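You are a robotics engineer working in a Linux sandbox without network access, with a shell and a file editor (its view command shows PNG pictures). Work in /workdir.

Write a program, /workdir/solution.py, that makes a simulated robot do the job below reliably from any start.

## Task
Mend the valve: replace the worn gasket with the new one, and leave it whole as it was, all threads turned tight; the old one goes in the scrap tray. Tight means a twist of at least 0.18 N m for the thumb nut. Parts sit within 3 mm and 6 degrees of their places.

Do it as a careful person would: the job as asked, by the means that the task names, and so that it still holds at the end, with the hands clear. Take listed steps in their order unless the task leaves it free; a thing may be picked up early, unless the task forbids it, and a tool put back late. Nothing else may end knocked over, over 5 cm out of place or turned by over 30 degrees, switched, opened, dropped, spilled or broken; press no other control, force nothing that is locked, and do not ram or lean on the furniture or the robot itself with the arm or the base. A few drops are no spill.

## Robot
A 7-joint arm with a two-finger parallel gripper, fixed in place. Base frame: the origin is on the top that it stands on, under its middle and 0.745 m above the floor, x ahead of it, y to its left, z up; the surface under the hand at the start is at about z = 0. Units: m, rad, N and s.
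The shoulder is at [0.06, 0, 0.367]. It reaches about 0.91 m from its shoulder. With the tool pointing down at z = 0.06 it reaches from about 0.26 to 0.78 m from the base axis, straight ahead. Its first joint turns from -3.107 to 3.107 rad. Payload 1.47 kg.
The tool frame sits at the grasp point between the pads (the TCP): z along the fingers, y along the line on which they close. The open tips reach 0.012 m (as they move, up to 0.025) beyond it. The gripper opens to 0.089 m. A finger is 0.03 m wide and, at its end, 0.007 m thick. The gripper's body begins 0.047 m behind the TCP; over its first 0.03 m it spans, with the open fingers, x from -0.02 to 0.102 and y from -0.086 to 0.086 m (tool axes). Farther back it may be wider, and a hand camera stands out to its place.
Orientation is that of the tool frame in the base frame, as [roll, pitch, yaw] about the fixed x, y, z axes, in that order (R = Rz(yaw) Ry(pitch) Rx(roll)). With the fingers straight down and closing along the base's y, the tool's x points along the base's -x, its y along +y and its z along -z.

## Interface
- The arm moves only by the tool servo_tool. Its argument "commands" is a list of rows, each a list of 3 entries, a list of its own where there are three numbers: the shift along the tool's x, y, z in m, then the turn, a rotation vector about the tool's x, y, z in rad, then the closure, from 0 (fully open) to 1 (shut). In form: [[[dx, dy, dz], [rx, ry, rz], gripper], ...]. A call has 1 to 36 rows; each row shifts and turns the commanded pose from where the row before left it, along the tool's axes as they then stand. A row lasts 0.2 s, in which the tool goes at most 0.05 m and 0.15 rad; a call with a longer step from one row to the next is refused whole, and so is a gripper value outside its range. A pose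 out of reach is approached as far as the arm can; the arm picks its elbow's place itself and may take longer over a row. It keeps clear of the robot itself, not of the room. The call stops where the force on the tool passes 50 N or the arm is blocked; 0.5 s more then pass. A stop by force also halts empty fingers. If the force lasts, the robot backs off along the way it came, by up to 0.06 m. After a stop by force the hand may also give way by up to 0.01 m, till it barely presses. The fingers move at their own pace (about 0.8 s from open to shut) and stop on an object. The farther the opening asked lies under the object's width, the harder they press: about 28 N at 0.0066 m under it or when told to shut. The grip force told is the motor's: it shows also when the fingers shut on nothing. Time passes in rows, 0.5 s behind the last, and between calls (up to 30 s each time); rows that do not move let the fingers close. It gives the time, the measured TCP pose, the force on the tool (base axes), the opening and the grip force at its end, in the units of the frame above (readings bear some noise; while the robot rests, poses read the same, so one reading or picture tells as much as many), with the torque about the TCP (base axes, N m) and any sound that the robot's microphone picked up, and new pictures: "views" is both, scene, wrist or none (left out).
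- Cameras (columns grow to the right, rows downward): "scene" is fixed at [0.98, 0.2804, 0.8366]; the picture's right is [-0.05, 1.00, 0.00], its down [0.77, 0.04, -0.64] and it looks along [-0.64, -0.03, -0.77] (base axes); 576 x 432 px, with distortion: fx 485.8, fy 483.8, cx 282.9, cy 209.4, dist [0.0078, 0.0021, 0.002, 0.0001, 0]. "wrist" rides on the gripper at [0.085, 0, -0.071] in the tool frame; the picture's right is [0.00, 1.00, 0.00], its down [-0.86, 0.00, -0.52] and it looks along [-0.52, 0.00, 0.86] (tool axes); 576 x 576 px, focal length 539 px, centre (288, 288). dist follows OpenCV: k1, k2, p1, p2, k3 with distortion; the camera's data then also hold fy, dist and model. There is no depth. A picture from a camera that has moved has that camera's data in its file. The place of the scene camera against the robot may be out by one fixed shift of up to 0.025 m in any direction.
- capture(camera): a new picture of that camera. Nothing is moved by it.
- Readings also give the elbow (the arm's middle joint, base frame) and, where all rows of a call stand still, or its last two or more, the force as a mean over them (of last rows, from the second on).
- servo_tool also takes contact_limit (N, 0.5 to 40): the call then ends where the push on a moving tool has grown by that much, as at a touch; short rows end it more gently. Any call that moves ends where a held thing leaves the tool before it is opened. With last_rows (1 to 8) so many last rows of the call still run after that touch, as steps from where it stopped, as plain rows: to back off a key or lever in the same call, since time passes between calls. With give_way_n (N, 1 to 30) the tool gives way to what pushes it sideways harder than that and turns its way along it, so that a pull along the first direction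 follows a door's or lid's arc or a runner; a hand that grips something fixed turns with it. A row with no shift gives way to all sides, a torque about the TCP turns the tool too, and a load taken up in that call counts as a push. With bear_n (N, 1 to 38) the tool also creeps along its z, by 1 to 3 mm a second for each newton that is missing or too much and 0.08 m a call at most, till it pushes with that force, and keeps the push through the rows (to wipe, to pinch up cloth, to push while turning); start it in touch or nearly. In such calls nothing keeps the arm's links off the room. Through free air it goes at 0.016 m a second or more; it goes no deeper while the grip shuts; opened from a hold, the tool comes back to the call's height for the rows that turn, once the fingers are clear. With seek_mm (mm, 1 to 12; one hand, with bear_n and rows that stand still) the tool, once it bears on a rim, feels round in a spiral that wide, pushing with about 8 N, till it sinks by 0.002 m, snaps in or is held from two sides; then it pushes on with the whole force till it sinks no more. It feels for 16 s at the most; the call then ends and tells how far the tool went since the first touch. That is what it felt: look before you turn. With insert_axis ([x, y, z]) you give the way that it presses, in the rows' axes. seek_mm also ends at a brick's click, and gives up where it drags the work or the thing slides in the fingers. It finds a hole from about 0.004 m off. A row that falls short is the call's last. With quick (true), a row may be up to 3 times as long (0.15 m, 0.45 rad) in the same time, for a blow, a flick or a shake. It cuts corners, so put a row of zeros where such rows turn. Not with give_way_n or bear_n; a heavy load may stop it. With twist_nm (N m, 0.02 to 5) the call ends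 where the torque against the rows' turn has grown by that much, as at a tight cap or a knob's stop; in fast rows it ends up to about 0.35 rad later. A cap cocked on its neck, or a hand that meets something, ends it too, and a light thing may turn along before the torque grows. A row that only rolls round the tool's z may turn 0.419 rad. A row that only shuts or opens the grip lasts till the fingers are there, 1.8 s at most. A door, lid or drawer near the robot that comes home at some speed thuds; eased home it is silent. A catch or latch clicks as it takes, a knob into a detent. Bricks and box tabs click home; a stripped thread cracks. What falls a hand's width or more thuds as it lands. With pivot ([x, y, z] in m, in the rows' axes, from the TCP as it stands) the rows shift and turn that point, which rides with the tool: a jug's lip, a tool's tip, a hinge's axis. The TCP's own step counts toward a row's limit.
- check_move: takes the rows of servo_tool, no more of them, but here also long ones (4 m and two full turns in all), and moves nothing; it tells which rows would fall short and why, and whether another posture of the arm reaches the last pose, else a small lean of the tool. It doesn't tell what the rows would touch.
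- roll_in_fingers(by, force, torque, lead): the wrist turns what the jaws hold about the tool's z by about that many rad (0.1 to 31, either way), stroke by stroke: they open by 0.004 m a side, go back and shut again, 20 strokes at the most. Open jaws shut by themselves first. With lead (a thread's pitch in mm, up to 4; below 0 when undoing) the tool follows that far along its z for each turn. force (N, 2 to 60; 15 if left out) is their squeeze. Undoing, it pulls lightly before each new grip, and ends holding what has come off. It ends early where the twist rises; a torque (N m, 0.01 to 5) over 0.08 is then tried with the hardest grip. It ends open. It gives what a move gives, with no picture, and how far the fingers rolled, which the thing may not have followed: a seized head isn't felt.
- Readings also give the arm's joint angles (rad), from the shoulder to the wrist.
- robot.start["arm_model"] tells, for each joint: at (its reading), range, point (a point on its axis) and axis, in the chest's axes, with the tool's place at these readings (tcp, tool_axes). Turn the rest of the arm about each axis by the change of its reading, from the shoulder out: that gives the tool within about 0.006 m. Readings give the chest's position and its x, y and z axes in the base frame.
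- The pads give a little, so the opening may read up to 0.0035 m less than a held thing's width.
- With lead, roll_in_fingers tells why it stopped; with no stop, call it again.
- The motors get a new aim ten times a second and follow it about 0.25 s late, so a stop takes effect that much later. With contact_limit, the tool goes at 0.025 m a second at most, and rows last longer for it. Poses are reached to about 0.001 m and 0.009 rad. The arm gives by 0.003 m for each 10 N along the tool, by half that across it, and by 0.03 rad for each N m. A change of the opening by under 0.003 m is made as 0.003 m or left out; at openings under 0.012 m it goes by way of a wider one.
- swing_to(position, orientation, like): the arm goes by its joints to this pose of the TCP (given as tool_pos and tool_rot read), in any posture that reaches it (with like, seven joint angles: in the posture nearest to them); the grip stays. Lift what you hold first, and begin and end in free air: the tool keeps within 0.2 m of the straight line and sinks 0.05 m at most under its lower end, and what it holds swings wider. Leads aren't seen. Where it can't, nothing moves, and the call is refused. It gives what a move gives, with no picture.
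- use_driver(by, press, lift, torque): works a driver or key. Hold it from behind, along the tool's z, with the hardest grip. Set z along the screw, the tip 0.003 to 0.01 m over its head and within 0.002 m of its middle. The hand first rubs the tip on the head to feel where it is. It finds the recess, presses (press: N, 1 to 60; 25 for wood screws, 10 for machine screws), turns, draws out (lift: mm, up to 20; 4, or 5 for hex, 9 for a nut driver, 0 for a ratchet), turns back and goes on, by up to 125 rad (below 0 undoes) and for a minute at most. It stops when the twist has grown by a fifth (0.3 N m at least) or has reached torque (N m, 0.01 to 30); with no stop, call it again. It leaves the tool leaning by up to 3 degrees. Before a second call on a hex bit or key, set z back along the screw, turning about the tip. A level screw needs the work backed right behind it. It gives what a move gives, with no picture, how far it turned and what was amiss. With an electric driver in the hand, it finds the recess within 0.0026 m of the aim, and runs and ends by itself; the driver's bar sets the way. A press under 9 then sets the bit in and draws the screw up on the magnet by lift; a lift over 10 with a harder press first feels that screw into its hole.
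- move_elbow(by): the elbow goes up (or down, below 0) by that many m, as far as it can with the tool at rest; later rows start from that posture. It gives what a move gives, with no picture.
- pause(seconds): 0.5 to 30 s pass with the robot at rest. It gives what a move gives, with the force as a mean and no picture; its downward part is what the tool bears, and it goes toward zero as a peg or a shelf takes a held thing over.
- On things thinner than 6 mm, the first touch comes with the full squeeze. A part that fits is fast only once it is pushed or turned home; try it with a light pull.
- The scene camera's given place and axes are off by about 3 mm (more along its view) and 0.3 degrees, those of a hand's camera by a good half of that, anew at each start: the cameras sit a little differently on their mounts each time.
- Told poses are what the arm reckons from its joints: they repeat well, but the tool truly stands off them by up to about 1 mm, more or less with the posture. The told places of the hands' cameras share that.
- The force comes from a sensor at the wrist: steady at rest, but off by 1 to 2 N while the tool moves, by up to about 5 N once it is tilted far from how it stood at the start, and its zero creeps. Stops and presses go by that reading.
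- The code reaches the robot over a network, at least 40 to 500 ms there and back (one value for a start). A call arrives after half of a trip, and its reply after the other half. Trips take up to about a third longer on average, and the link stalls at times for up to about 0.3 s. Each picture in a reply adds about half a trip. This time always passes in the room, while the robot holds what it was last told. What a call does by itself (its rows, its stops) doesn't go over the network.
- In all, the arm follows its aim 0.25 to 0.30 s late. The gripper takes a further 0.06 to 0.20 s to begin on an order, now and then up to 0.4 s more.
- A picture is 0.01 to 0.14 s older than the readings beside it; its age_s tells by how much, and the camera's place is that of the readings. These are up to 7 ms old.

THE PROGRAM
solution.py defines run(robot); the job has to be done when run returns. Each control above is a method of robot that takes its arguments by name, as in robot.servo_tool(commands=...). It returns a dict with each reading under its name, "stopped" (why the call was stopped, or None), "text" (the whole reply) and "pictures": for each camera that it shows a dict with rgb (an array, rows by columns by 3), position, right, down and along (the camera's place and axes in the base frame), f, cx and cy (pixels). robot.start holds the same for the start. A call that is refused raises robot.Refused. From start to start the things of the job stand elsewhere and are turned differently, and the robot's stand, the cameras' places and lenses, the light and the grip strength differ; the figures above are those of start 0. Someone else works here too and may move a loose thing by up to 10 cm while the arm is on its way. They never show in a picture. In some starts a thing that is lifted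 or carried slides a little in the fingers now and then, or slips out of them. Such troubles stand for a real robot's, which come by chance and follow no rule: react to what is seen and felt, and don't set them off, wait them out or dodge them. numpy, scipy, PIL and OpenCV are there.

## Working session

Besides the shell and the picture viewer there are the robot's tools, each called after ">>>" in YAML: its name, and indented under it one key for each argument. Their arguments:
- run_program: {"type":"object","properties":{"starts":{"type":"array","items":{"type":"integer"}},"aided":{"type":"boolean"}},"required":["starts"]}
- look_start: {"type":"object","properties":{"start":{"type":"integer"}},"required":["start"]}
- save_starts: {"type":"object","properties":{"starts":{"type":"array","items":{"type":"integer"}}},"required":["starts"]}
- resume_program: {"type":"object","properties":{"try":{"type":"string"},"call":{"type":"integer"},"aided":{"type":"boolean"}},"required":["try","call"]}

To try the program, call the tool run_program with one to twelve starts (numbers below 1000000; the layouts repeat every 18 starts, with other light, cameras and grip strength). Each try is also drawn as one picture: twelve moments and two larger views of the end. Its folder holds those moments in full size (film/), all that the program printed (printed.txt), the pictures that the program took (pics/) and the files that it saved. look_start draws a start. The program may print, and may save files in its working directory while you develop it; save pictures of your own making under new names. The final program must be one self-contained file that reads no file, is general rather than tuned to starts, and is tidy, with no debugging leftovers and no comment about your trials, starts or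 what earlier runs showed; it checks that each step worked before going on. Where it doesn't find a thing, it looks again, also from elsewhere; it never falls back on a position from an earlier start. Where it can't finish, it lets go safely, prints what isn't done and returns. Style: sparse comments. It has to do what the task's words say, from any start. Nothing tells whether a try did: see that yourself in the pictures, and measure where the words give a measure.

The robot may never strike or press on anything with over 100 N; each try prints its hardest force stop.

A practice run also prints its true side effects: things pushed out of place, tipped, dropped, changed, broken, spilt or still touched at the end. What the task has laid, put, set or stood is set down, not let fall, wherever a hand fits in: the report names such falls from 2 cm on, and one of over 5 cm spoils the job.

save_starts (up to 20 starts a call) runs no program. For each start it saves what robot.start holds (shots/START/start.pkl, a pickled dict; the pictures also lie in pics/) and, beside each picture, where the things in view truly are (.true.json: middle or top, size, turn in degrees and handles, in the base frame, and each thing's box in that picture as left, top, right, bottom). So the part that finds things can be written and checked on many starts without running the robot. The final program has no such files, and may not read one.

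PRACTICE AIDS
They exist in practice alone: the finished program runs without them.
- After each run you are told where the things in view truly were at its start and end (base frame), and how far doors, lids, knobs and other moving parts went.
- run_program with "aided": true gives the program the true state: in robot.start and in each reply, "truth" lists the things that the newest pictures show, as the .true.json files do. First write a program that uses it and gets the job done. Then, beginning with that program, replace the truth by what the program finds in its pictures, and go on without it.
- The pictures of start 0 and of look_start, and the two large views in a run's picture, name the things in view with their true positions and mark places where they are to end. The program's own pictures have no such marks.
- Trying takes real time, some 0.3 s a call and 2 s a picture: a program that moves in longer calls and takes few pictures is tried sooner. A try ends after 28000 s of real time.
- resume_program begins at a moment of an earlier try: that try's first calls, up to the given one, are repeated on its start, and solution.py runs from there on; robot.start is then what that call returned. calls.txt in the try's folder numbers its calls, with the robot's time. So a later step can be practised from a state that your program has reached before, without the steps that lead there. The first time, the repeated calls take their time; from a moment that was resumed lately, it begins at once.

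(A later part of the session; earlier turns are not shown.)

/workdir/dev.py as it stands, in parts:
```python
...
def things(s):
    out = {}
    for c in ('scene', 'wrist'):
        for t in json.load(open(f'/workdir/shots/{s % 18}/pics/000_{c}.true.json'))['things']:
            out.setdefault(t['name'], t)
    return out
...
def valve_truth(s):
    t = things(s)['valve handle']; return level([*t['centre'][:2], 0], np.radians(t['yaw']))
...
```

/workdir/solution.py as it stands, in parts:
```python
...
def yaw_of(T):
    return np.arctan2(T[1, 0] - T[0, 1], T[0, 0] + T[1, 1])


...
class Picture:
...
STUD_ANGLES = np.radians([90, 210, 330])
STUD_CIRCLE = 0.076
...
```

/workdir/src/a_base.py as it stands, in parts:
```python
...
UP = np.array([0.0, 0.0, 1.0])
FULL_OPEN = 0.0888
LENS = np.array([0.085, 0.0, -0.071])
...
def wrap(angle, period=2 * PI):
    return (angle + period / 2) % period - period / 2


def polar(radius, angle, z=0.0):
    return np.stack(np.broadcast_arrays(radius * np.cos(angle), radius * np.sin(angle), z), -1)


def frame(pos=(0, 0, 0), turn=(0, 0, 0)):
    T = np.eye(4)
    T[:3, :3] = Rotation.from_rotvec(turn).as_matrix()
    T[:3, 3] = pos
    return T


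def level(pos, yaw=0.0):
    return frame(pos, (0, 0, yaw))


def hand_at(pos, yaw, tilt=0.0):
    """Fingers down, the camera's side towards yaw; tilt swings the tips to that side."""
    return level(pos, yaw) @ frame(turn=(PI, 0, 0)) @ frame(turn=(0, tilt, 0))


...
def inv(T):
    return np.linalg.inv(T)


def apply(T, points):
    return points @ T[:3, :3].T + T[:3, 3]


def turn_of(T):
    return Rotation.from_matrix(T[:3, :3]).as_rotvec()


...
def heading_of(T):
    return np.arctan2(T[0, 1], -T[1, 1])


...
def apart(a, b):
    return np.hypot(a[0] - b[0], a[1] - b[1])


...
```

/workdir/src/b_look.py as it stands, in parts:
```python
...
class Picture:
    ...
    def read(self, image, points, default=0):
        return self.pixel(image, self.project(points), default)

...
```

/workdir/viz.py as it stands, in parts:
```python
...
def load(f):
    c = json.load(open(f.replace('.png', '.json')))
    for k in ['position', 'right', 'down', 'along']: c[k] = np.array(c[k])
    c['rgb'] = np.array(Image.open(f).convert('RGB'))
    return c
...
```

View /workdir/pics/m.png

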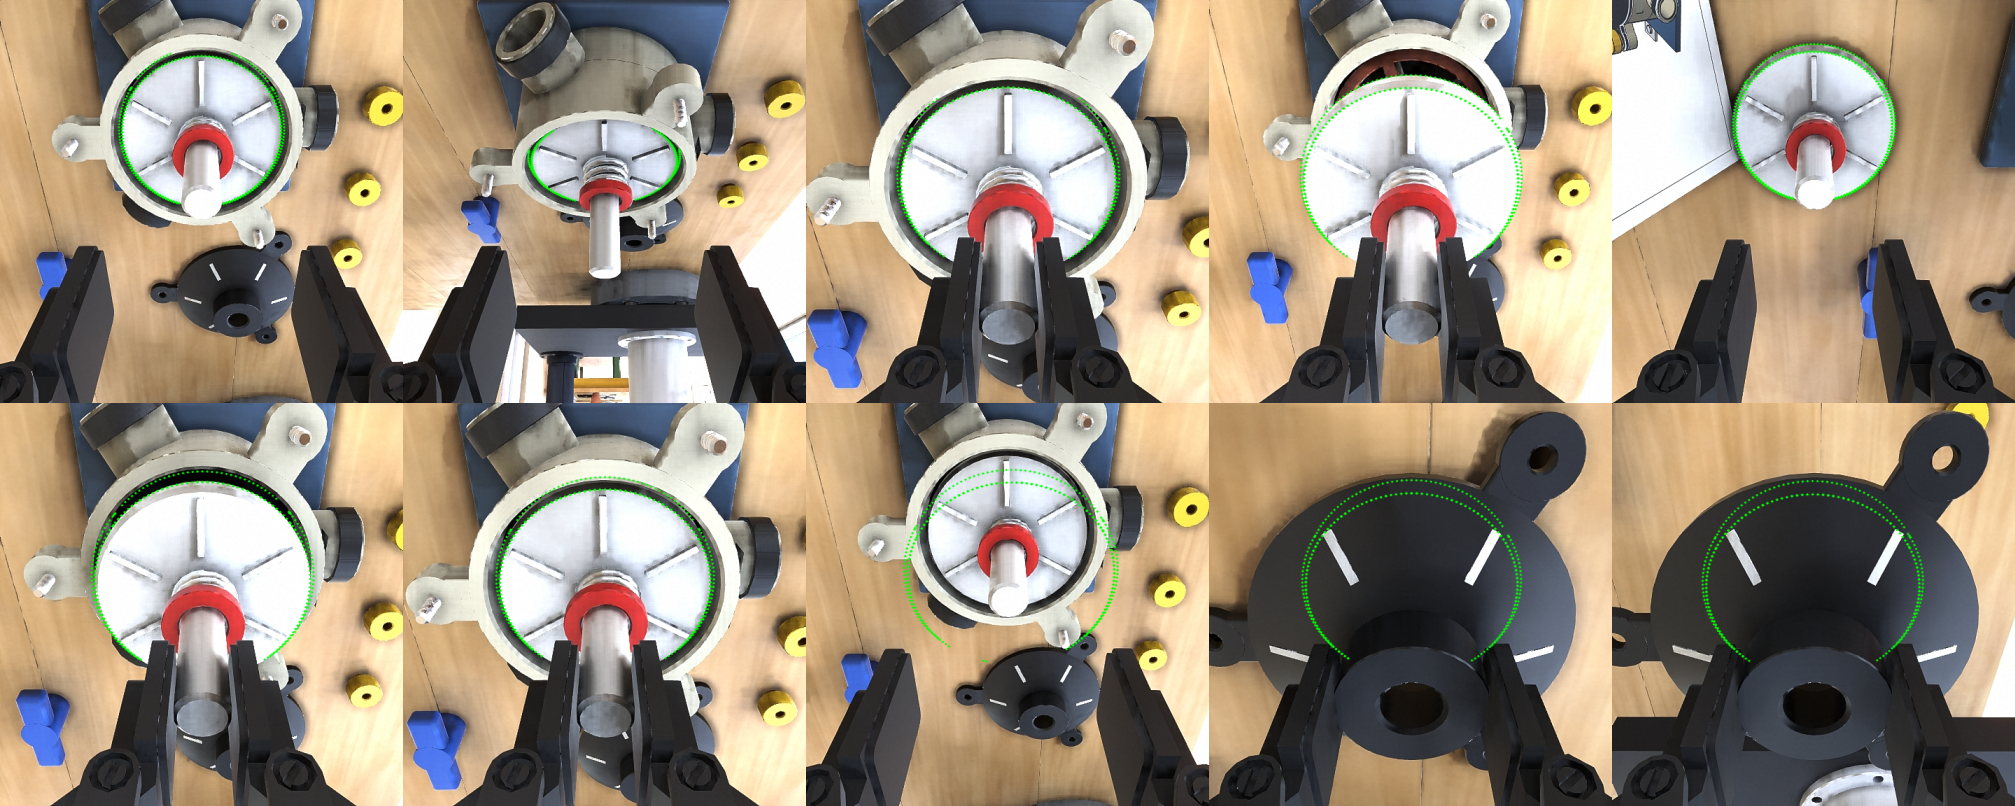

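```bash
cd /workdir && cat > src/e_arm.py <<'EOF'


class Dropped(Exception):
    """What the hand held has left it."""


def azimuth(T):
    return np.arctan2(T[1, 3], T[0, 3] - SHOULDER[0])


def coordinates(T):
    """Bearing, distance, height, heading off the bearing, and lean."""
    lean = turn_of(inv(hand_at(T[:3, 3], heading_of(T))) @ T)
    return np.array([azimuth(T), apart(T[:3, 3], SHOULDER), T[2, 3], wrap(heading_of(T) - azimuth(T)), *lean])


def from_coordinates(c):
    return hand_at(SHOULDER + polar(c[1], c[0], c[2]), c[0] + c[3]) @ frame(turn=c[4:])


def way(start, goal, step):
    """Poses from start to goal, round the robot and never through the wrist's end stop."""
    a, b = coordinates(start), coordinates(goal)
    b[0] = a[0] + wrap(b[0] - a[0])
    d = b - a
    length = np.linalg.norm([d[0] * max(a[1], b[1]), d[1], d[2]])
    count = int(max(length / step, (abs(d[0] + d[3]) + np.linalg.norm(d[4:])) / 0.14)) + 1
    return [from_coordinates(a + d * (k + 1) / count) for k in range(count)]


def closure(opening):
    return float(np.clip(1 - opening / FULL_OPEN, 0, 1))


def rows_through(poses, opening):
    steps = [inv(a) @ b for a, b in zip(poses, poses[1:])]
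    return [[T[:3, 3].tolist(), turn_of(T).tolist(), closure(opening)] for T in steps]


class Arm:
    """Moves the hand and keeps track of the commanded pose, from which all rows count."""

    def __init__(self, robot):
        self.robot = robot
        self.now = robot.start
        self.aim = self.pose
        self.opening = self.width
        self.holding = False
        self.lens = np.eye(4)
        self.balance = np.ones(3, np.float32)
        self.heard = ''

    @property
    def pose(self):
        T = frame(self.now['tool_pos'])
        T[:3, :3] = Rotation.from_euler('xyz', self.now['tool_rot']).as_matrix()
        return T

    @property
    def width(self):
        return self.now['gripper_width']

    @property
    def force(self):
        return np.array(self.now['force'])

    @property
    def twist(self):
        return self.now['wrist_torque'][2]

    def take(self, reply):
        self.now = reply
        self.heard += ''.join(line for line in reply['text'].splitlines() if line.startswith('heard'))

    def swing(self, goal):
        """Goes to a pose in free air, with the elbow up and the wrist unwound."""
        bearing = float(azimuth(goal))
        like = [bearing, 0, 0, 1.9, 0, 1.2, float(wrap(bearing - heading_of(goal)))]
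        angles = Rotation.from_matrix(goal[:3, :3]).as_euler('xyz')
        try:
            self.take(self.robot.swing_to(position=goal[:3, 3].tolist(), orientation=angles.tolist(), like=like))
        except self.robot.Refused:
            return False
        there = np.linalg.norm(self.pose[:3, 3] - goal[:3, 3]) < 0.003
        self.aim = goal if there else self.pose
        return there

    def picture(self, camera='wrist'):
        data = self.robot.capture(camera=camera)['pictures'][camera]
        if camera != 'wrist':
            return Picture(data)
        picture = Picture(data, self.pose, self.width)
        picture.eye, picture.balance = picture.told @ self.lens, self.balance
        return picture
EOF
sed -i 's/^FULL_OPEN = 0.0888/SHOULDER = np.array([0.06, 0.0, 0.0])\nFULL_OPEN = 0.0888/' src/a_base.py
cat > t1.py <<'EOF'


def run(robot):
    arm = Arm(robot)
    t = [t for t in robot.capture(camera='scene')['truth'] if t['name'] == 'valve handle'][0]
    V = level([*t['centre'][:2], 0], np.radians(t['yaw']))
    first = True
    for P in [V[:3, 3] + 0.2 * UP] + list(apply(V, polar(STUD_CIRCLE, STUD_ANGLES, 0.118))):
        az = azimuth(frame(P))
        top = hand_at([P[0], P[1], 0.22], az)
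        ok = arm.swing(top)
        print('at', np.round(P, 3), round(apart(P, SHOULDER), 3), ok, arm.now['joint angles'])
        for sign in (1, -1):
            poses = [arm.aim, hand_at(P, az)] + [hand_at(P, az + sign * 0.2 * k) for k in range(1, 16)]
            r = robot.check_move(commands=rows_through(poses, 0.04))
            print('   ', sign, r['text'][:400].replace('\n', ' / '))
            if first: print({k: v for k, v in r.items() if k != 'text'}); first = False
EOF
cat src/*.py t1.py > solution.py
```

```text
(no output)
```

>>> run_program:
  starts: [5,8,15]
  aided: true

```text
start 5: the program ran to its end; ended at 11 s after 13 calls; force stops 0; side effects: none; picture: runs/018_start5/film.png
truly, at the start (base frame, m): new gasket middle [0.383, -0.334, 0.005], turned 57.0 degrees; valve lid middle [0.247, -0.178, 0.1], turned -45.0 degrees; thumb nut middle [0.291, -0.134, 0.095], turned -45.0 degrees; thumb nut middle [0.164, -0.168, 0.096], turned -45.0 degrees; thumb nut middle [0.257, -0.261, 0.096], turned -45.0 degrees; valve handle middle [0.237, -0.187, 0.145], turned -45.0 degrees; valve scrap top [0.541, -0.399, 0.004], turned -45.0 degrees
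truly, at the end (base frame, m): new gasket middle [0.383, -0.334, 0.005], turned 57.0 degrees; valve rotor middle [0.237, -0.187, 0.106], turned -45.0 degrees; valve lid middle [0.247, -0.178, 0.1], turned -45.0 degrees; thumb nut middle [0.291, -0.134, 0.095], turned -45.0 degrees; thumb nut middle [0.164, -0.168, 0.096], turned -45.0 degrees; thumb nut middle [0.257, -0.261, 0.096], turned -45.0 degrees; valve handle middle [0.237, -0.187, 0.145], turned -45.0 degrees; valve scrap top [0.541, -0.399, 0.004], turned -45.0 degrees; leaflet middle [0.426, 0.045, 0.133], turned -54.0 degrees; scrap tray middle [0.541, -0.399, 0.011], turned -45.0 degrees
at [ 0.237 -0.187  0.2  ] 0.257 True [0.07, -0.932, -0.927, 2.855, -0.798, 1.124, 0.627]
    1 every row is in reach
{'stopped': None, 'every row is in reach': '', 'truth': [{'name': 'new gasket', 'centre': [0.383, -0.334, 0.005], 'size': [0.1, 0.095, 0.009], 'yaw': 57.0, 'tilt': 0, 'foot_top_z': [0.0, 0.009]}, {'name': 'valve lid', 'centre': [0.247, -0.178, 0.1], 'size': [0.156, 0.15, 0.04], 'yaw': -45.0, 'tilt': 0, 'foot_top_z': [0.08, 0.12]}, {'name': 'thumb nut', 'centre': [0.291, -0.134, 0.095], 'size': [0.026, 0.026, 0.019], 'yaw': -45.0, 'tilt': 0, 'foot_top_z': [0.086, 0.105]}, {'name': 'thumb nut', 'centre': [0.164, -0.168, 0.096], 'size': [0.026, 0.026, 0.019], 'yaw': -45.0, 'tilt': 0, 'foot_top_z': [0.086, 0.105]}, {'name': 'thumb nut', 'centre': [0.257, -0.261, 0.096], 'size': [0.026, 0.026, 0.019], 'yaw': -45.0, 'tilt': 0, 'foot_top_z': [0.086, 0.105]}, {'name': 'valve handle', 'centre': [0.237, -0.187, 0.145], 'size': [0.084, 0.03, 0.035], 'yaw': -45.0, 'tilt': 0, 'foot_top_z': [0.128, 0.163]}, {'name': 'valve scrap', 'top': [0.541, -0.399, 0.004], 'size': [0.144, 0.134], 'yaw': -45.0}, {'name': 'leaflet',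 'centre': [0.426, 0.045, 0.133], 'size': [0.42, 0.193, 0.265], 'yaw': -54.0, 'tilt': 0, 'foot_top_z': [0.0, 0.265]}, {'name': 'scrap tray', 'centre': [0.541, -0.399, 0.011], 'size': [0.15, 0.14, 0.022], 'yaw': -45.0, 'tilt': 0, 'foot_top_z': [0.0, 0.022]}], 'pictures': {}}
    -1 every row is in reach
at [ 0.291 -0.133  0.118] 0.266 True [0.312, -0.833, -0.883, 2.84, -0.728, 1.042, 0.572]
    1 every row is in reach
    -1 every row is in reach
at [ 0.164 -0.167  0.118] 0.197 False [0.312, -0.833, -0.883, 2.84, -0.728, 1.042, 0.572]
    1 every row is in reach
    -1 would fall short: row 15, 16 (row 15: joint 4, 7 at its end (1 is at the shoulder); short by 0.002 m and 0.157 rad; another posture of the arm reaches the last pose)
at [ 0.257 -0.26   0.118] 0.326 True [-0.93, -0.314, 0.007, 2.697, 0.0, 0.763, 0.003]
    1 every row is in reach
    -1 every row is in reach

start 8: the program ran to its end; ended at 8 s after 13 calls; force stops 0; side effects: none; picture: runs/018_start8/film.png
truly, at the start (base frame, m): new gasket middle [0.463, -0.026, 0.005], turned 171.0 degrees; valve lid middle [0.3, 0.099, 0.1], turned 0.0 degrees; thumb nut middle [0.3, 0.161, 0.095], turned 0.0 degrees; thumb nut middle [0.234, 0.047, 0.096], turned 0.0 degrees; thumb nut middle [0.366, 0.047, 0.096], turned 0.0 degrees; valve handle middle [0.3, 0.085, 0.145], turned 0.0 degrees; valve scrap top [0.665, 0.15, 0.004], turned 0.0 degrees; leaflet middle [0.421, 0.4, 0.133], turned -14.0 degrees
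truly, at the end (base frame, m): new gasket middle [0.463, -0.026, 0.005], turned 171.0 degrees; valve lid middle [0.3, 0.099, 0.1], turned 0.0 degrees; thumb nut middle [0.3, 0.161, 0.095], turned 0.0 degrees; thumb nut middle [0.234, 0.047, 0.096], turned 0.0 degrees; thumb nut middle [0.366, 0.047, 0.096], turned 0.0 degrees; valve handle middle [0.3, 0.085, 0.145], turned 0.0 degrees; valve scrap top [0.665, 0.15, 0.004], turned 0.0 degrees; leaflet middle [0.421, 0.4, 0.133], turned -14.0 degrees; scrap tray middle [0.665, 0.15, 0.011], turned 0.0 degrees
at [0.3   0.085 0.2  ] 0.255 False [0.705, -0.206, 0.056, 2.075, 0.012, 1.274, -2.384]
    1 every row is in reach
{'stopped': None, 'every row is in reach': '', 'truth': [{'name': 'new gasket', 'centre': [0.463, -0.026, 0.005], 'size': [0.1, 0.095, 0.009], 'yaw': 171.0, 'tilt': 0, 'foot_top_z': [0.0, 0.009]}, {'name': 'valve lid', 'centre': [0.3, 0.099, 0.1], 'size': [0.156, 0.15, 0.04], 'yaw': 0.0, 'tilt': 0, 'foot_top_z': [0.08, 0.12]}, {'name': 'thumb nut', 'centre': [0.3, 0.161, 0.095], 'size': [0.026, 0.026, 0.019], 'yaw': 0.0, 'tilt': 0, 'foot_top_z': [0.086, 0.105]}, {'name': 'thumb nut', 'centre': [0.234, 0.047, 0.096], 'size': [0.026, 0.026, 0.019], 'yaw': 0.0, 'tilt': 0, 'foot_top_z': [0.086, 0.105]}, {'name': 'thumb nut', 'centre': [0.366, 0.047, 0.096], 'size': [0.026, 0.026, 0.019], 'yaw': 0.0, 'tilt': 0, 'foot_top_z': [0.086, 0.105]}, {'name': 'valve handle', 'centre': [0.3, 0.085, 0.145], 'size': [0.084, 0.03, 0.035], 'yaw': 0.0, 'tilt': 0, 'foot_top_z': [0.128, 0.163]}, {'name': 'valve scrap', 'top': [0.665, 0.15, 0.004], 'size': [0.144, 0.134], 'yaw': 0.0}, {'name': 'leaflet', 'centre': [0.421, 0.4, 0.133], 'size': [0.42, 0.193, 0.265], 'yaw': -14.0, 'tilt': 0, 'foot_top_z': [0.0, 0.265]}], 'pictures':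 {}}
    -1 every row is in reach
at [0.3   0.161 0.118] 0.289 True [-0.131, -0.616, 0.763, 2.793, 0.538, 0.897, -0.414]
    1 every row is in reach
    -1 every row is in reach
at [0.234 0.047 0.118] 0.18 False [-0.131, -0.616, 0.763, 2.793, 0.538, 0.897, -0.414]
    1 would fall short: row 1 (row 1: the arm would meet the robot's body; short by 0.01 m and 0.017 rad; another posture of the arm reaches the last pose)
    -1 would fall short: row 1, 13, 14, 15, 16 (row 1: the arm would meet the robot's body; short by 0.01 m and 0.017 rad; another posture of the arm reaches the last pose)
at [0.366 0.047 0.118] 0.309 True [0.15, -0.382, 0.003, 2.752, -0.003, 0.771, 0.005]
    1 every row is in reach
    -1 every row is in reach

start 15: the program ran to its end; ended at 11 s after 13 calls; force stops 0; side effects: none; picture: runs/018_start15/film.png
truly, at the start (base frame, m): new gasket middle [0.687, -0.006, 0.005], turned -159.0 degrees; valve lid middle [0.5, 0.099, 0.1], turned 0.0 degrees; thumb nut middle [0.5, 0.161, 0.095], turned 0.0 degrees; thumb nut middle [0.434, 0.047, 0.096], turned 0.0 degrees; thumb nut middle [0.566, 0.047, 0.096], turned 0.0 degrees; valve handle middle [0.5, 0.085, 0.145], turned 0.0 degrees; valve scrap top [0.865, 0.15, 0.004], turned 0.0 degrees
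truly, at the end (base frame, m): new gasket middle [0.687, -0.006, 0.005], turned -159.0 degrees; valve lid middle [0.5, 0.099, 0.1], turned 0.0 degrees; thumb nut middle [0.5, 0.161, 0.095], turned 0.0 degrees; thumb nut middle [0.434, 0.047, 0.096], turned 0.0 degrees; thumb nut middle [0.566, 0.047, 0.096], turned 0.0 degrees; valve handle middle [0.5, 0.085, 0.145], turned 0.0 degrees; valve scrap top [0.865, 0.15, 0.004], turned 0.0 degrees; scrap tray middle [0.865, 0.15, 0.011], turned 0.0 degrees; leaflet middle [0.632, 0.429, 0.133], turned 6.0 degrees
at [0.5   0.085 0.2  ] 0.448 True [0.175, 0.084, 0.017, 2.276, -0.003, 0.785, 0.003]
    1 every row is in reach
{'stopped': None, 'every row is in reach': '', 'truth': [{'name': 'new gasket', 'centre': [0.687, -0.006, 0.005], 'size': [0.1, 0.095, 0.009], 'yaw': -159.0, 'tilt': 0, 'foot_top_z': [0.0, 0.009]}, {'name': 'valve lid', 'centre': [0.5, 0.099, 0.1], 'size': [0.156, 0.15, 0.04], 'yaw': 0.0, 'tilt': 0, 'foot_top_z': [0.08, 0.12]}, {'name': 'thumb nut', 'centre': [0.5, 0.161, 0.095], 'size': [0.026, 0.026, 0.019], 'yaw': 0.0, 'tilt': 0, 'foot_top_z': [0.086, 0.105]}, {'name': 'thumb nut', 'centre': [0.434, 0.047, 0.096], 'size': [0.026, 0.026, 0.019], 'yaw': 0.0, 'tilt': 0, 'foot_top_z': [0.086, 0.105]}, {'name': 'thumb nut', 'centre': [0.566, 0.047, 0.096], 'size': [0.026, 0.026, 0.019], 'yaw': 0.0, 'tilt': 0, 'foot_top_z': [0.086, 0.105]}, {'name': 'valve handle', 'centre': [0.5, 0.085, 0.145], 'size': [0.084, 0.03, 0.035], 'yaw': 0.0, 'tilt': 0, 'foot_top_z': [0.128, 0.163]}, {'name': 'valve scrap', 'top': [0.865, 0.15, 0.004], 'size': [0.144, 0.134], 'yaw': 0.0}, {'name': 'leaflet', 'centre': [0.632, 0.429, 0.133], 'size': [0.42, 0.193, 0.265], 'yaw': 6.0, 'tilt': 0, 'foot_top_z': [0.0, 0.265]}, {'name':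 'scrap tray', 'centre': [0.865, 0.15, 0.011], 'size': [0.15, 0.14, 0.022], 'yaw': 0.0, 'tilt': 0, 'foot_top_z': [0.0, 0.022]}], 'pictures': {}}
    -1 every row is in reach
at [0.5   0.161 0.118] 0.469 True [0.255, 0.143, 0.098, 2.197, -0.019, 0.803, 0.017]
    1 every row is in reach
    -1 every row is in reach
at [0.434 0.047 0.118] 0.377 True [0.136, -0.14, -0.009, 2.531, -0.002, 0.75, -0.002]
    1 every row is in reach
    -1 every row is in reach
at [0.566 0.047 0.118] 0.508 True [-0.161, 0.264, 0.267, 2.046, -0.089, 0.841, 0.066]
    1 every row is in reach
    -1 every row is in reach
```

```bash
cd /workdir && python - <<'EOF'
import pickle
for s in (8, 15):
    d = pickle.load(open(f'shots/{s}/start.pkl','rb'))
    print(d['arm_model'], d['chest position'], d['chest axes'])
EOF
cat runs/003_start8/printed.txt | cut -c1-260 | head -40
```

```text
{'at': [0.70441, -0.20665, 0.05655, 2.07502, 0.01239, 1.27357, -2.38447], 'range': [[-3.05433, 3.05433], [-2.02458, 2.05949], [-3.05433, 3.05433], [-0.05236, 3.15905], [-3.05433, 3.05433], [-1.65806, 3.10669], [-3.05433, 3.05433]], 'point': [[0.06, 0.0, 0.0], [0.06, 0.0, 0.0], [0.0142, -0.0389, 0.2868], [0.0514, -0.0034, 0.2976], [0.3055, 0.2375, 0.2711], [0.3055, 0.2375, 0.2711], [0.3607, 0.2896, 0.1741]], 'axis': [[0.0, 0.0, 1.0], [-0.6475, 0.762, 0.0], [-0.1563, -0.1328, 0.9787], [-0.6886, 0.725, -0.0116], [0.6955, 0.6559, -0.2935], [-0.686, 0.7276, 0.0003], [-0.0007, -0.0003, -1.0]], 'slides': [False, False, False, False, False, False, False], 'tcp': [0.3606, 0.2895, 0.0243], 'tool_axes': [[-1.0, 0.0011, 0.0007], [0.0011, 1.0, -0.0003], [-0.0007, -0.0003, -1.0]]} [0.0, -0.0001, 0.3671] [[1.0, 0.0, 0.0], [0.0, 1.0, 0.0], [0.0, 0.0, 1.0]]
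{'at': [-0.65048, -0.41556, -0.04835, 2.16683, -0.01937, 1.3905, 2.45027], 'range': [[-3.05433, 3.05433], [-2.02458, 2.05949], [-3.05433, 3.05433], [-0.05236, 3.15905], [-3.05433, 3.05433], [-1.65806, 3.10669], [-3.05433, 3.05433]], 'point': [[0.06, 0.0, 0.0], [0.06, 0.0, 0.0], [-0.0341, 0.0716, 0.2681], [0.0025, 0.0406, 0.2893], [0.2718, -0.1843, 0.3039], [0.2718, -0.1843, 0.3039], [0.3304, -0.2326, 0.2069]], 'axis': [[0.0, 0.0, 1.0], [0.6056, 0.7958, 0.0], [-0.3213, 0.2445, 0.9149], [0.6401, 0.7681, 0.0195], [0.7579, -0.6271, -0.1798], [0.6375, 0.7704, 0.0004], [-0.0002, 0.0007, -1.0]], 'slides': [False, False, False, False, False, False, False], 'tcp': [0.3304, -0.2326, 0.0571], 'tool_axes': [[-1.0, -0.0001, 0.0002], [-0.0001, 1.0, 0.0007], [-0.0002, 0.0007, -1.0]]} [-0.0001, -0.0001, 0.3669] [[1.0, 0.0, 0.0], [0.0, 1.0, 0.0], [0.0, 0.0, 1.0]]
[{'name': 'new gasket', 'centre': [0.463, -0.026, 0.005], 'size': [0.1, 0.095, 0.009], 'yaw': 171.0, 'tilt': 0, 'foot_top_z': [0.0, 0.009]}, {'name': 'valve lid', 'centre': [0.3, 0.099, 0.1], 'size': [0.156, 0.15, 0.04], 'yaw': 0.0, 'tilt': 0, 'foot_top_z': [0
[0.37713129 0.22405223 0.31958403]
time_s: 2.3
tool_pos: [0.3773, 0.2235, 0.3194]
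tool_rot: [-3.138, -1.255, 1.321]
force: [0.7, 0.2, -0.3]
wrist_torque: [0.02, 0.02, 0.06]
gripper_width: 0.0889
grip_force: 0.0
joint angles: [1.283, -0.871, -1.044, 2.861, 1.262, 0.367, -2.274]
elbow: [0.0451, -0.2121, 0.5762]
chest position: [0.0, -0.0001, 0.3671]
chest axes: [[1.0, 0.0, 0.0], [0.0, 1.0, 0.0], [0.0, 0.0, 1.0]]
[0.30647121 0.35400665 0.23718403]
time_s: 4.9
tool_pos: [0.306, 0.3538, 0.2371]
tool_rot: [3.13, -1.248, 1.339]
force: [0.4, 0.3, -0.4]
wrist_torque: [0.03, 0.0, 0.03]
gripper_width: 0.0889
grip_force: 0.0
joint angles: [2.318, -1.574, -1.742, 2.951, 0.243, -0.841, -1.836]
elbow: [0.2972, -0.1802, 0.3569]
chest position: [0.0, -0.0001, 0.3671]
chest axes: [[1.0, 0.0001, 0.0], [-0.0001, 1.0, 0.0], [0.0, 0.0, 1.0]]
[0.50053035 0.30562227 0.23718403]
time_s: 7.0
tool_pos: [0.501, 0.3057, 0.2376]
tool_rot: [-3.134, -1.252, 1.318]
force: [0.8, 0.2, -0.4]
wrist_torque: [0.02, 0.02, 0.08]
gripper_width: 0.0889
grip_force: 0.1
joint angles: [2.131, -1.333, -1.738, 2.48, 0.281, -0.12, -1.796]
elbow: [0.2561, -0.215, 0.428]
chest position: [0.0, -0.0001, 0.3671]
chest axes: [[1.0, -0.0001, 0.0], [0.0001, 1.0, 0.0], [0.0, 0.0, 1.0]]
[0.48432159 0.24061246 0.18038403]
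time_s: 8.5
tool_pos: [0.4842, 0.2407, 0.1807]
```

View /workdir/runs/018_start8/film.png

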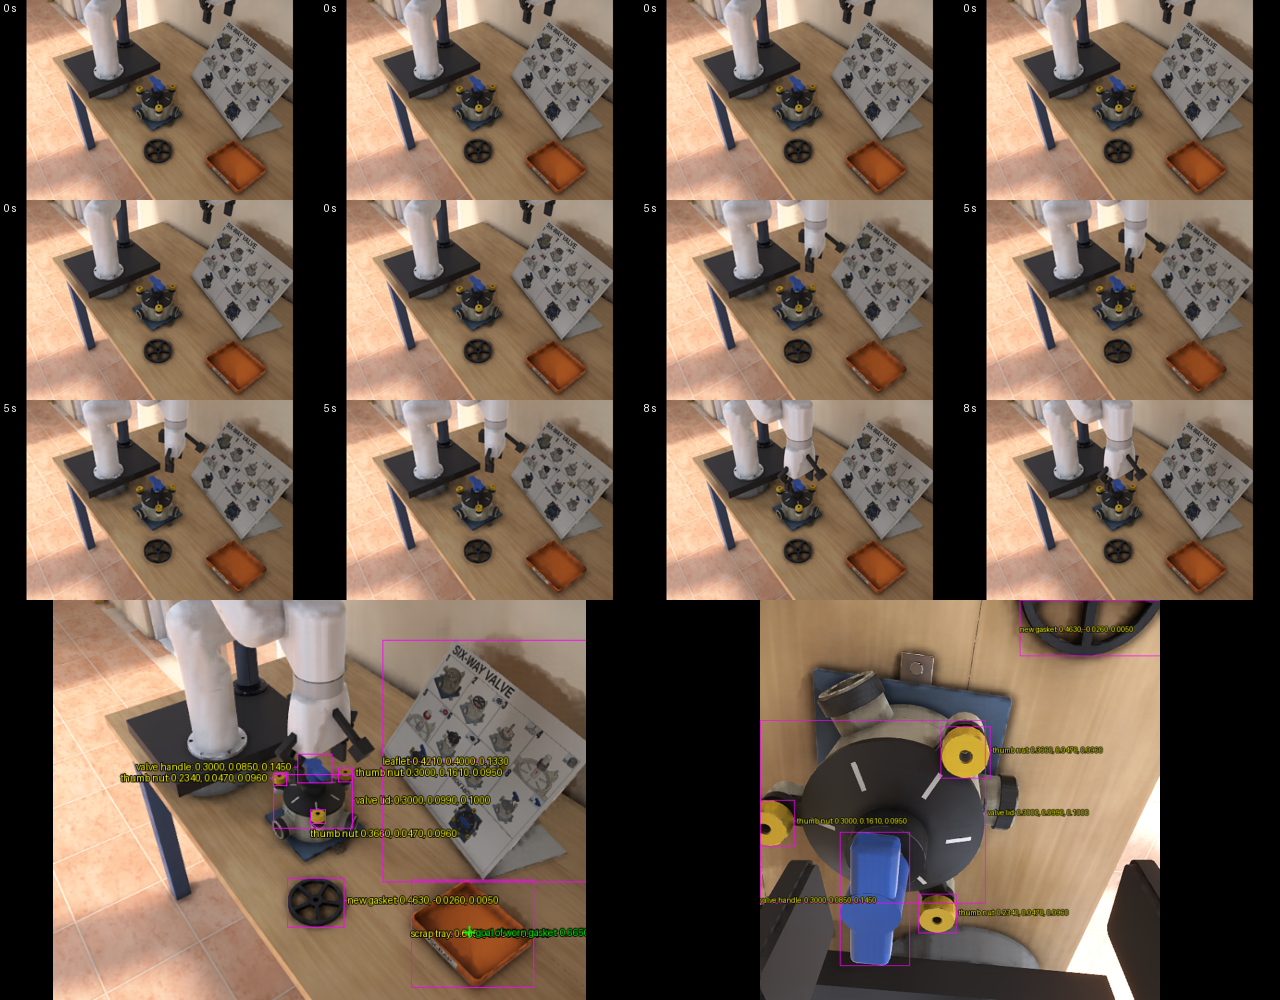

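```bash
cd /workdir && cat > kin.py <<'EOF'
import pickle, numpy as np
from scipy.spatial.transform import Rotation
from scipy.optimize import least_squares
M = pickle.load(open('/workdir/shots/8/start.pkl','rb'))['arm_model']
def fk(q, all=False):
    T = np.eye(4); pts = []
    for k in range(7):
        p, a = np.array(M['point'][k]), np.array(M['axis'][k]); a = a / np.linalg.norm(a)
        pts.append(T[:3,:3] @ p + T[:3,3] + [0,0,0.367])
        S = np.eye(4); S[:3,:3] = Rotation.from_rotvec(a * (q[k] - M['at'][k])).as_matrix(); S[:3,3] = p - S[:3,:3] @ p
        T = T @ S
    E = np.eye(4); E[:3,:3] = np.array(M['tool_axes']).T; E[:3,3] = M['tcp']
    T = T @ E; T[2,3] += 0.367
    return (T, np.array(pts)) if all else T
def ik(G, q0, q5):
    def f(q):
        T = fk(q)
        return np.r_[(T[:3,3]-G[:3,3])*10, Rotation.from_matrix(G[:3,:3].T @ T[:3,:3]).as_rotvec(), q[4]-q5]
    r = least_squares(f, q0); return r.x, r.cost
EOF
cat > /tmp/a.py <<'EOF'
exec(open('/workdir/dev.py').read())
from kin import *
np.set_printoptions(linewidth=200, precision=2, suppress=True)
for r, z in ((0.18, 0.118), (0.18, 0.2), (0.255, 0.22), (0.45, 0.12)):
    G = hand_at([0.06 + r, 0, z], 0); q = np.array([0, -0.8, 0, 2.8, 0, 1.1, 0])
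    print(r, z)
    for q5 in np.arange(0, 3.15, 0.3):
        q, c = ik(G, q, q5); T, P = fk(q, True)
        print('  ', q, round(c, 5), 'elbow', P[3], 'wrist', P[5])
EOF
python /tmp/a.py
```

```text
0.18 0.118
   [-0.   -0.55 -0.    3.26 -0.    0.43 -0.  ] 0.0 elbow [-0.05  0.    0.64] wrist [ 0.16 -0.    0.36]
   [-0.09 -0.55  0.24  3.26  0.3   0.44 -0.16] 0.0 elbow [-0.05  0.02  0.64] wrist [0.16 0.01 0.36]
   [-0.22 -0.56  0.51  3.24  0.6   0.48 -0.32] 0.0 elbow [-0.05  0.05  0.64] wrist [0.17 0.02 0.36]
   [-0.4  -0.62  0.82  3.21  0.9   0.57 -0.5 ] 0.0 elbow [-0.05  0.09  0.63] wrist [0.17 0.04 0.36]
   [-0.63 -0.81  1.17  3.17  1.2   0.8  -0.67] 0.0 elbow [-0.07  0.16  0.58] wrist [0.18 0.05 0.36]
   [-0.79 -1.34  1.5   3.15  1.5   1.34 -0.8 ] 0.0 elbow [-0.1   0.24  0.44] wrist [0.19 0.05 0.36]
   [-0.73 -2.06  1.81  3.16  1.8   2.06 -0.75] 0.0 elbow [-0.1   0.21  0.22] wrist [0.18 0.05 0.36]
   [-0.51 -2.4   2.15  3.19  2.1   2.43 -0.58] 0.0 elbow [-0.07  0.13  0.13] wrist [0.18 0.04 0.36]
   [-0.3  -2.51  2.48  3.23  2.4   2.58 -0.4 ] 0.0 elbow [-0.06  0.07  0.11] wrist [0.17 0.03 0.36]
   [-0.15 -2.54  2.77  3.25  2.7   2.64 -0.23] 0.0 elbow [-0.06  0.04  0.1 ] wrist [0.17 0.02 0.36]
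   [-0.04 -2.55  3.03  3.26  3.    2.67 -0.07] 0.0 elbow [-0.06  0.01  0.09] wrist [0.16 0.01 0.36]
0.18 0.2
   [-0.   -1.06  0.    3.17  0.    1.03 -0.  ] 0.0 elbow [-0.17  0.    0.56] wrist [ 0.16 -0.    0.45]
   [-0.2  -1.08  0.3   3.16  0.3   1.06 -0.21] 0.0 elbow [-0.17  0.06  0.55] wrist [0.17 0.02 0.45]
   [-0.43 -1.16  0.6   3.14  0.6   1.17 -0.42] 0.0 elbow [-0.16  0.13  0.52] wrist [0.17 0.03 0.45]
   [-0.71 -1.39  0.91  3.1   0.9   1.42 -0.67] 0.0 elbow [-0.13  0.21  0.45] wrist [0.18 0.05 0.45]
   [-1.13 -2.05  1.14  3.03  1.2   2.09 -1.01] 0.0 elbow [-0.01  0.26  0.25] wrist [0.2  0.06 0.45]
   [-1.97 -2.92  0.64  3.06  1.46  2.97 -1.15] 0.00809 elbow [0.13 0.08 0.09] wrist [0.19 0.07 0.44]
   [-4.14 -2.29 -1.16  3.    1.83  3.94 -1.2 ] 0.00108 elbow [ 0.23 -0.17  0.19] wrist [0.21 0.07 0.44]
   [-3.81 -2.69 -0.91  3.07  2.1   3.55 -0.81] 0.0 elbow [ 0.21 -0.06  0.12] wrist [0.19 0.05 0.45]
   [-3.64 -2.8  -0.7   3.12  2.4   3.46 -0.54] 0.0 elbow [ 0.2  -0.03  0.1 ] wrist [0.17 0.04 0.45]
   [-3.46 -2.86 -0.46  3.15  2.7   3.43 -0.31] 0.0 elbow [ 0.19 -0.02  0.1 ] wrist [0.17 0.02 0.45]
   [-3.25 -2.89 -0.16  3.17  3.    3.42 -0.1 ] 0.0 elbow [ 0.18 -0.01  0.1 ] wrist [0.16 0.01 0.45]
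0.255 0.22
   [-0.   -0.63  0.    2.92  0.    0.85 -0.  ] 0.0 elbow [-0.07  0.    0.64] wrist [ 0.24 -0.    0.47]
   [-0.34 -0.66  0.38  2.91  0.3   0.88 -0.23] 0.0 elbow [-0.07  0.07  0.63] wrist [0.24 0.02 0.47]
   [-0.67 -0.79  0.73  2.89  0.6   0.99 -0.46] 0.0 elbow [-0.06  0.14  0.6 ] wrist [0.25 0.03 0.47]
   [-0.98 -1.06  1.01  2.85  0.9   1.24 -0.71] 0.0 elbow [-0.04  0.23  0.53] wrist [0.26 0.05 0.47]
   [-1.31 -1.66  1.15  2.79  1.2   1.8  -0.99] 0.0 elbow [0.03 0.3  0.36] wrist [0.27 0.06 0.47]
   [-2.82 -2.7   0.02  2.71  1.5   3.13 -1.34] 1e-05 elbow [0.22 0.05 0.12] wrist [0.3  0.07 0.47]
   [-3.34 -2.67 -0.45  2.76  1.8   3.35 -1.13] 0.0 elbow [ 0.24 -0.01  0.13] wrist [0.28 0.07 0.47]
   [-3.29 -2.7  -0.38  2.82  2.1   3.32 -0.84] 0.0 elbow [ 0.23 -0.01  0.12] wrist [0.26 0.06 0.47]
   [-3.26 -2.72 -0.29  2.87  2.4   3.32 -0.58] 0.0 elbow [ 0.23 -0.    0.12] wrist [0.25 0.04 0.47]
   [-3.22 -2.74 -0.19  2.9   2.7   3.31 -0.34] 0.0 elbow [ 0.22 -0.    0.12] wrist [0.24 0.03 0.47]
   [-3.17 -2.75 -0.06  2.92  3.    3.31 -0.11] 0.0 elbow [ 0.22 -0.    0.12] wrist [0.24 0.01 0.47]
0.45 0.12
   [-0.    0.32  0.    2.32 -0.    0.5  -0.  ] 0.0 elbow [ 0.2  -0.    0.63] wrist [ 0.43 -0.    0.37]
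   [ 0.46  0.35 -0.44  2.31  0.3   0.53 -0.22] 0.0 elbow [0.2  0.05 0.63] wrist [0.44 0.02 0.37]
   [ 0.83  0.46 -0.8   2.29  0.6   0.6  -0.43] 0.0 elbow [0.2  0.09 0.61] wrist [0.44 0.03 0.37]
   [ 1.08  0.66 -1.07  2.26  0.9   0.75 -0.63] 0.0 elbow [0.19 0.15 0.58] wrist [0.45 0.04 0.37]
   [ 1.25  0.98 -1.3   2.22  1.2   1.03 -0.79] 0.0 elbow [0.19 0.22 0.52] wrist [0.46 0.05 0.37]
   [ 1.32  1.45 -1.52  2.2   1.5   1.46 -0.87] 0.0 elbow [0.18 0.27 0.4 ] wrist [0.46 0.06 0.37]
   [ 1.29  1.96 -1.74  2.21  1.8   1.93 -0.84] 0.0 elbow [0.18 0.25 0.26] wrist [0.46 0.06 0.37]
   [ 1.17  2.35 -1.96  2.24  2.1   2.27 -0.71] 0.0 elbow [0.19 0.19 0.18] wrist [0.45 0.05 0.37]
   [ 0.96  2.6  -2.2   2.28  2.4   2.48 -0.53] 0.0 elbow [0.2  0.12 0.13] wrist [0.44 0.04 0.37]
   [ 0.65  2.75 -2.51  2.3   2.7   2.59 -0.32] 0.0 elbow [0.2  0.07 0.11] wrist [0.44 0.02 0.37]
   [ 0.23  2.82 -2.92  2.32  3.    2.63 -0.1 ] 0.0 elbow [0.2  0.02 0.11] wrist [0.43 0.01 0.37]
```

```bash
cd /workdir && cat > /tmp/a.py <<'EOF'
exec(open('/workdir/dev.py').read())
from kin import *
np.set_printoptions(linewidth=200, precision=2, suppress=True)
for r, z in ((0.18, 0.118), (0.18, 0.2), (0.255, 0.3), (0.33, 0.12), (0.45, 0.03)):
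    G = hand_at([0.06 + r, 0, z], 0); q = np.array([0, -0.4, 0, 2.8, 3.14, -0.7, 3.14])
    print(r, z)
    for q5 in np.arange(3.05, 1.4, -0.25):
        q, c = ik(G, q, q5); T, P = fk(q, True)
        print('  ', q, round(c, 5), 'elbow', P[3], 'wrist', P[5])
EOF
python /tmp/a.py
```

```text
0.18 0.118
   [ 5.57  0.05 -5.53  2.75  3.05 -0.36  3.26] 0.0 elbow [ 0.12 -0.01  0.66] wrist [0.32 0.01 0.36]
   [ 5.02  0.12 -4.88  2.76  2.8  -0.38  3.59] 0.0 elbow [ 0.12 -0.03  0.66] wrist [0.31 0.03 0.36]
   [ 4.91  0.22 -4.69  2.8   2.55 -0.41  3.91] 0.0 elbow [ 0.12 -0.05  0.65] wrist [0.29 0.05 0.36]
   [ 4.88  0.36 -4.59  2.85  2.3  -0.49  4.22] 0.0 elbow [ 0.13 -0.09  0.64] wrist [0.28 0.07 0.36]
   [ 4.9   0.56 -4.57  2.9   2.05 -0.64  4.49] 0.0 elbow [ 0.14 -0.14  0.62] wrist [0.26 0.07 0.36]
   [ 4.94  0.94 -4.62  2.95  1.8  -0.97  4.71] 0.0 elbow [ 0.16 -0.22  0.54] wrist [0.24 0.08 0.36]
   [ 4.96  1.6  -4.73  2.97  1.55 -1.59  4.78] 0.0 elbow [ 0.18 -0.27  0.36] wrist [0.23 0.08 0.36]
0.18 0.2
   [ 0.28 -0.25 -0.23  2.71  3.05 -0.68  3.27] 0.0 elbow [ 0.04 -0.02  0.66] wrist [0.32 0.01 0.45]
   [ 0.88 -0.35 -0.7   2.72  2.8  -0.72  3.61] 0.0 elbow [ 0.05 -0.07  0.66] wrist [0.31 0.03 0.45]
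   [ 1.24 -0.53 -0.93  2.76  2.55 -0.81  3.96] 0.0 elbow [ 0.06 -0.13  0.64] wrist [0.29 0.06 0.45]
   [ 1.49 -0.81 -1.05  2.82  2.3  -1.    4.3 ] 0.0 elbow [ 0.09 -0.2   0.59] wrist [0.27 0.07 0.45]
   [ 1.75 -1.29 -1.14  2.89  2.05 -1.4   4.65] 0.0 elbow [ 0.15 -0.26  0.47] wrist [0.24 0.08 0.45]
   [ 2.14 -2.29 -1.16  3.    1.83 -2.34  5.08] 0.00108 elbow [ 0.23 -0.17  0.19] wrist [0.21 0.07 0.44]
   [ 3.22 -2.97 -0.4   3.07  1.54 -3.12  5.15] 0.00955 elbow [0.16 0.03 0.09] wrist [0.19 0.07 0.43]
0.255 0.3
   [ 0.47 -0.2  -0.41  2.31  3.05 -1.01  3.26] 0.0 elbow [ 0.06 -0.02  0.66] wrist [0.39 0.01 0.55]
   [ 1.18 -0.37 -0.95  2.33  2.8  -1.06  3.58] 0.0 elbow [ 0.07 -0.09  0.65] wrist [0.38 0.03 0.55]
   [ 1.5  -0.63 -1.07  2.37  2.55 -1.18  3.92] 0.0 elbow [ 0.1  -0.15  0.62] wrist [0.37 0.05 0.55]
   [ 1.75 -0.99 -1.08  2.43  2.3  -1.42  4.27] 0.0 elbow [ 0.15 -0.22  0.55] wrist [0.35 0.07 0.55]
   [ 2.27 -1.82 -0.87  2.55  2.05 -2.16  4.88] 0.0 elbow [ 0.28 -0.2   0.33] wrist [0.3  0.07 0.55]
   [ 2.31 -1.9  -0.84  2.62  1.96 -2.23  4.9 ] 0.02029 elbow [ 0.28 -0.19  0.3 ] wrist [0.28 0.07 0.54]
   [ 2.45 -2.1  -0.77  2.72  1.8  -2.44  4.94] 0.0744 elbow [ 0.29 -0.14  0.25] wrist [0.26 0.07 0.52]
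0.33 0.12
   [-0.1   0.39  0.13  2.2   3.05 -0.55  3.24] 0.0 elbow [ 0.22 -0.01  0.62] wrist [0.47 0.01 0.37]
   [-0.36  0.42  0.46  2.21  2.8  -0.57  3.5 ] 0.0 elbow [ 0.22 -0.04  0.62] wrist [0.46 0.03 0.37]
   [-0.59  0.49  0.76  2.24  2.55 -0.62  3.75] 0.0 elbow [ 0.22 -0.07  0.61] wrist [0.45 0.04 0.37]
   [-0.79  0.6   1.03  2.28  2.3  -0.71  4.  ] 0.0 elbow [ 0.22 -0.1   0.59] wrist [0.44 0.06 0.37]
   [-0.95  0.8   1.25  2.33  2.05 -0.87  4.21] 0.0 elbow [ 0.23 -0.15  0.56] wrist [0.43 0.07 0.37]
   [-1.05  1.13  1.43  2.37  1.8  -1.16  4.38] 0.0 elbow [ 0.24 -0.21  0.49] wrist [0.42 0.07 0.37]
   [-1.09  1.61  1.58  2.38  1.55 -1.61  4.43] 0.0 elbow [ 0.24 -0.23  0.36] wrist [0.41 0.07 0.37]
0.45 0.03
   [-0.04  0.9   0.07  1.62  3.05 -0.63  3.22] 0.0 elbow [ 0.32 -0.01  0.51] wrist [0.59 0.01 0.28]
   [-0.16  0.91  0.26  1.63  2.8  -0.65  3.42] 0.0 elbow [ 0.32 -0.03  0.51] wrist [0.58 0.02 0.28]
   [-0.28  0.94  0.45  1.65  2.55 -0.69  3.62] 0.0 elbow [ 0.32 -0.05  0.5 ] wrist [0.58 0.04 0.28]
   [-0.41  1.    0.65  1.69  2.3  -0.76  3.81] 0.0 elbow [ 0.32 -0.08  0.49] wrist [0.57 0.05 0.28]
   [-0.54  1.1   0.87  1.73  2.05 -0.88  3.97] 0.0 elbow [ 0.32 -0.11  0.47] wrist [0.56 0.06 0.28]
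   [-0.68  1.28  1.09  1.76  1.8  -1.06  4.09] 0.0 elbow [ 0.31 -0.14  0.43] wrist [0.55 0.06 0.28]
   [-0.78  1.54  1.32  1.77  1.55 -1.32  4.13] 0.0 elbow [ 0.3  -0.17  0.36] wrist [0.55 0.06 0.28]
```

```bash
cd /workdir && cat > /tmp/a.py <<'EOF'
exec(open('/workdir/dev.py').read())
np.set_printoptions(linewidth=200, precision=3, suppress=True)
for s in range(18):
    V = valve_truth(s); th = things(s)
    print(s, round(apart(V[:3,3], SHOULDER),3), round(np.degrees(wrap(azimuth(V)-yaw_of(V)))), np.array([apart(P, SHOULDER) for P in apply(V, polar(.076, STUD_ANGLES))]), 'gasket', round(apart(th['new gasket']['centre'], SHOULDER),3), apply(inv(V), np.array(th['new gasket']['centre']))[:2], 'tray', round(apart(th['valve scrap']['top'], SHOULDER),3))
EOF
python /tmp/a.py
cat > t1.py <<'EOF'


def run(robot):
    arm = Arm(robot)
    t = [t for t in robot.capture(camera='scene')['truth'] if t['name'] == 'valve handle'][0]
    V = level([*t['centre'][:2], 0], np.radians(t['yaw']))
    def go(goal, step=0.03, poses=None):
        poses = poses or way(arm.aim, goal, step)
        arm.take(robot.servo_tool(commands=rows_through([arm.aim] + poses, 0.0)))
        arm.aim = poses[-1]
        D = inv(arm.aim) @ arm.pose
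        print(arm.now['time_s'], np.round(coordinates(arm.aim)[1:4], 3), np.round(D[:3, 3] * 1000, 1), np.round(turn_of(D), 3), arm.now['joint angles'], arm.now['elbow'], arm.now['stopped'])
    az = azimuth(V)
    print(arm.swing(hand_at(SHOULDER + polar(0.36, az, 0.25), az)))
    go(hand_at(V[:3, 3] + 0.24 * UP, az))
    go(hand_at(V[:3, 3] + 0.2 * UP, az))
    P = apply(V, polar(STUD_CIRCLE, STUD_ANGLES[1], 0.2)); az = azimuth(frame(P))
    go(hand_at(P, az))
    P[2] = 0.135
    go(hand_at(P, az))
    h = 0
    for to in (1, 2, 2.4, 0, -1, -2, -2.4, 0, 2.0, -2.0):
        go(None, poses=[hand_at(P, az + a) for a in np.linspace(h, to, int(abs(to - h) / 0.4) + 2)[1:]]); h = to
EOF
cat src/*.py t1.py > solution.py
```

```text
0 0.409 4 [0.421 0.342 0.474] gasket 0.533 [ 0.117 -0.115] tray 0.705
1 0.38 20 [0.412 0.305 0.433] gasket 0.57 [ 0.202 -0.021] tray 0.748
2 0.38 20 [0.412 0.305 0.433] gasket 0.572 [0.165 0.105] tray 0.748
3 0.317 14 [0.344 0.245 0.375] gasket 0.457 [ 0.149 -0.081] tray 0.687
4 0.366 12 [0.389 0.295 0.425] gasket 0.538 [ 0.18  -0.105] tray 0.737
5 0.257 -2 [0.266 0.197 0.326] gasket 0.465 [ 0.207 -0.001] tray 0.625
6 0.358 4 [0.372 0.291 0.423] gasket 0.409 [0.016 0.141] tray 0.728
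7 0.317 14 [0.344 0.245 0.375] gasket 0.49 [ 0.181 -0.045] tray 0.687
8 0.255 20 [0.289 0.18  0.309] gasket 0.404 [ 0.163 -0.111] tray 0.623
9 0.261 9 [0.283 0.192 0.323] gasket 0.493 [ 0.232 -0.102] tray 0.631
10 0.415 11 [0.436 0.344 0.475] gasket 0.614 [ 0.206 -0.076] tray 0.786
11 0.455 -15 [0.442 0.404 0.528] gasket 0.647 [0.199 0.013] tray 0.807
12 0.38 20 [0.412 0.305 0.433] gasket 0.505 [ 0.142 -0.054] tray 0.748
13 0.427 17 [0.455 0.353 0.481] gasket 0.577 [ 0.166 -0.062] tray 0.796
14 0.317 14 [0.344 0.245 0.375] gasket 0.515 [0.199 0.019] tray 0.687
15 0.448 11 [0.469 0.377 0.508] gasket 0.627 [ 0.187 -0.091] tray 0.819
16 0.333 23 [0.369 0.258 0.384] gasket 0.467 [ 0.159 -0.11 ] tray 0.7
17 0.333 23 [0.369 0.258 0.384] gasket 0.318 [ 0.01  -0.141] tray 0.7
```

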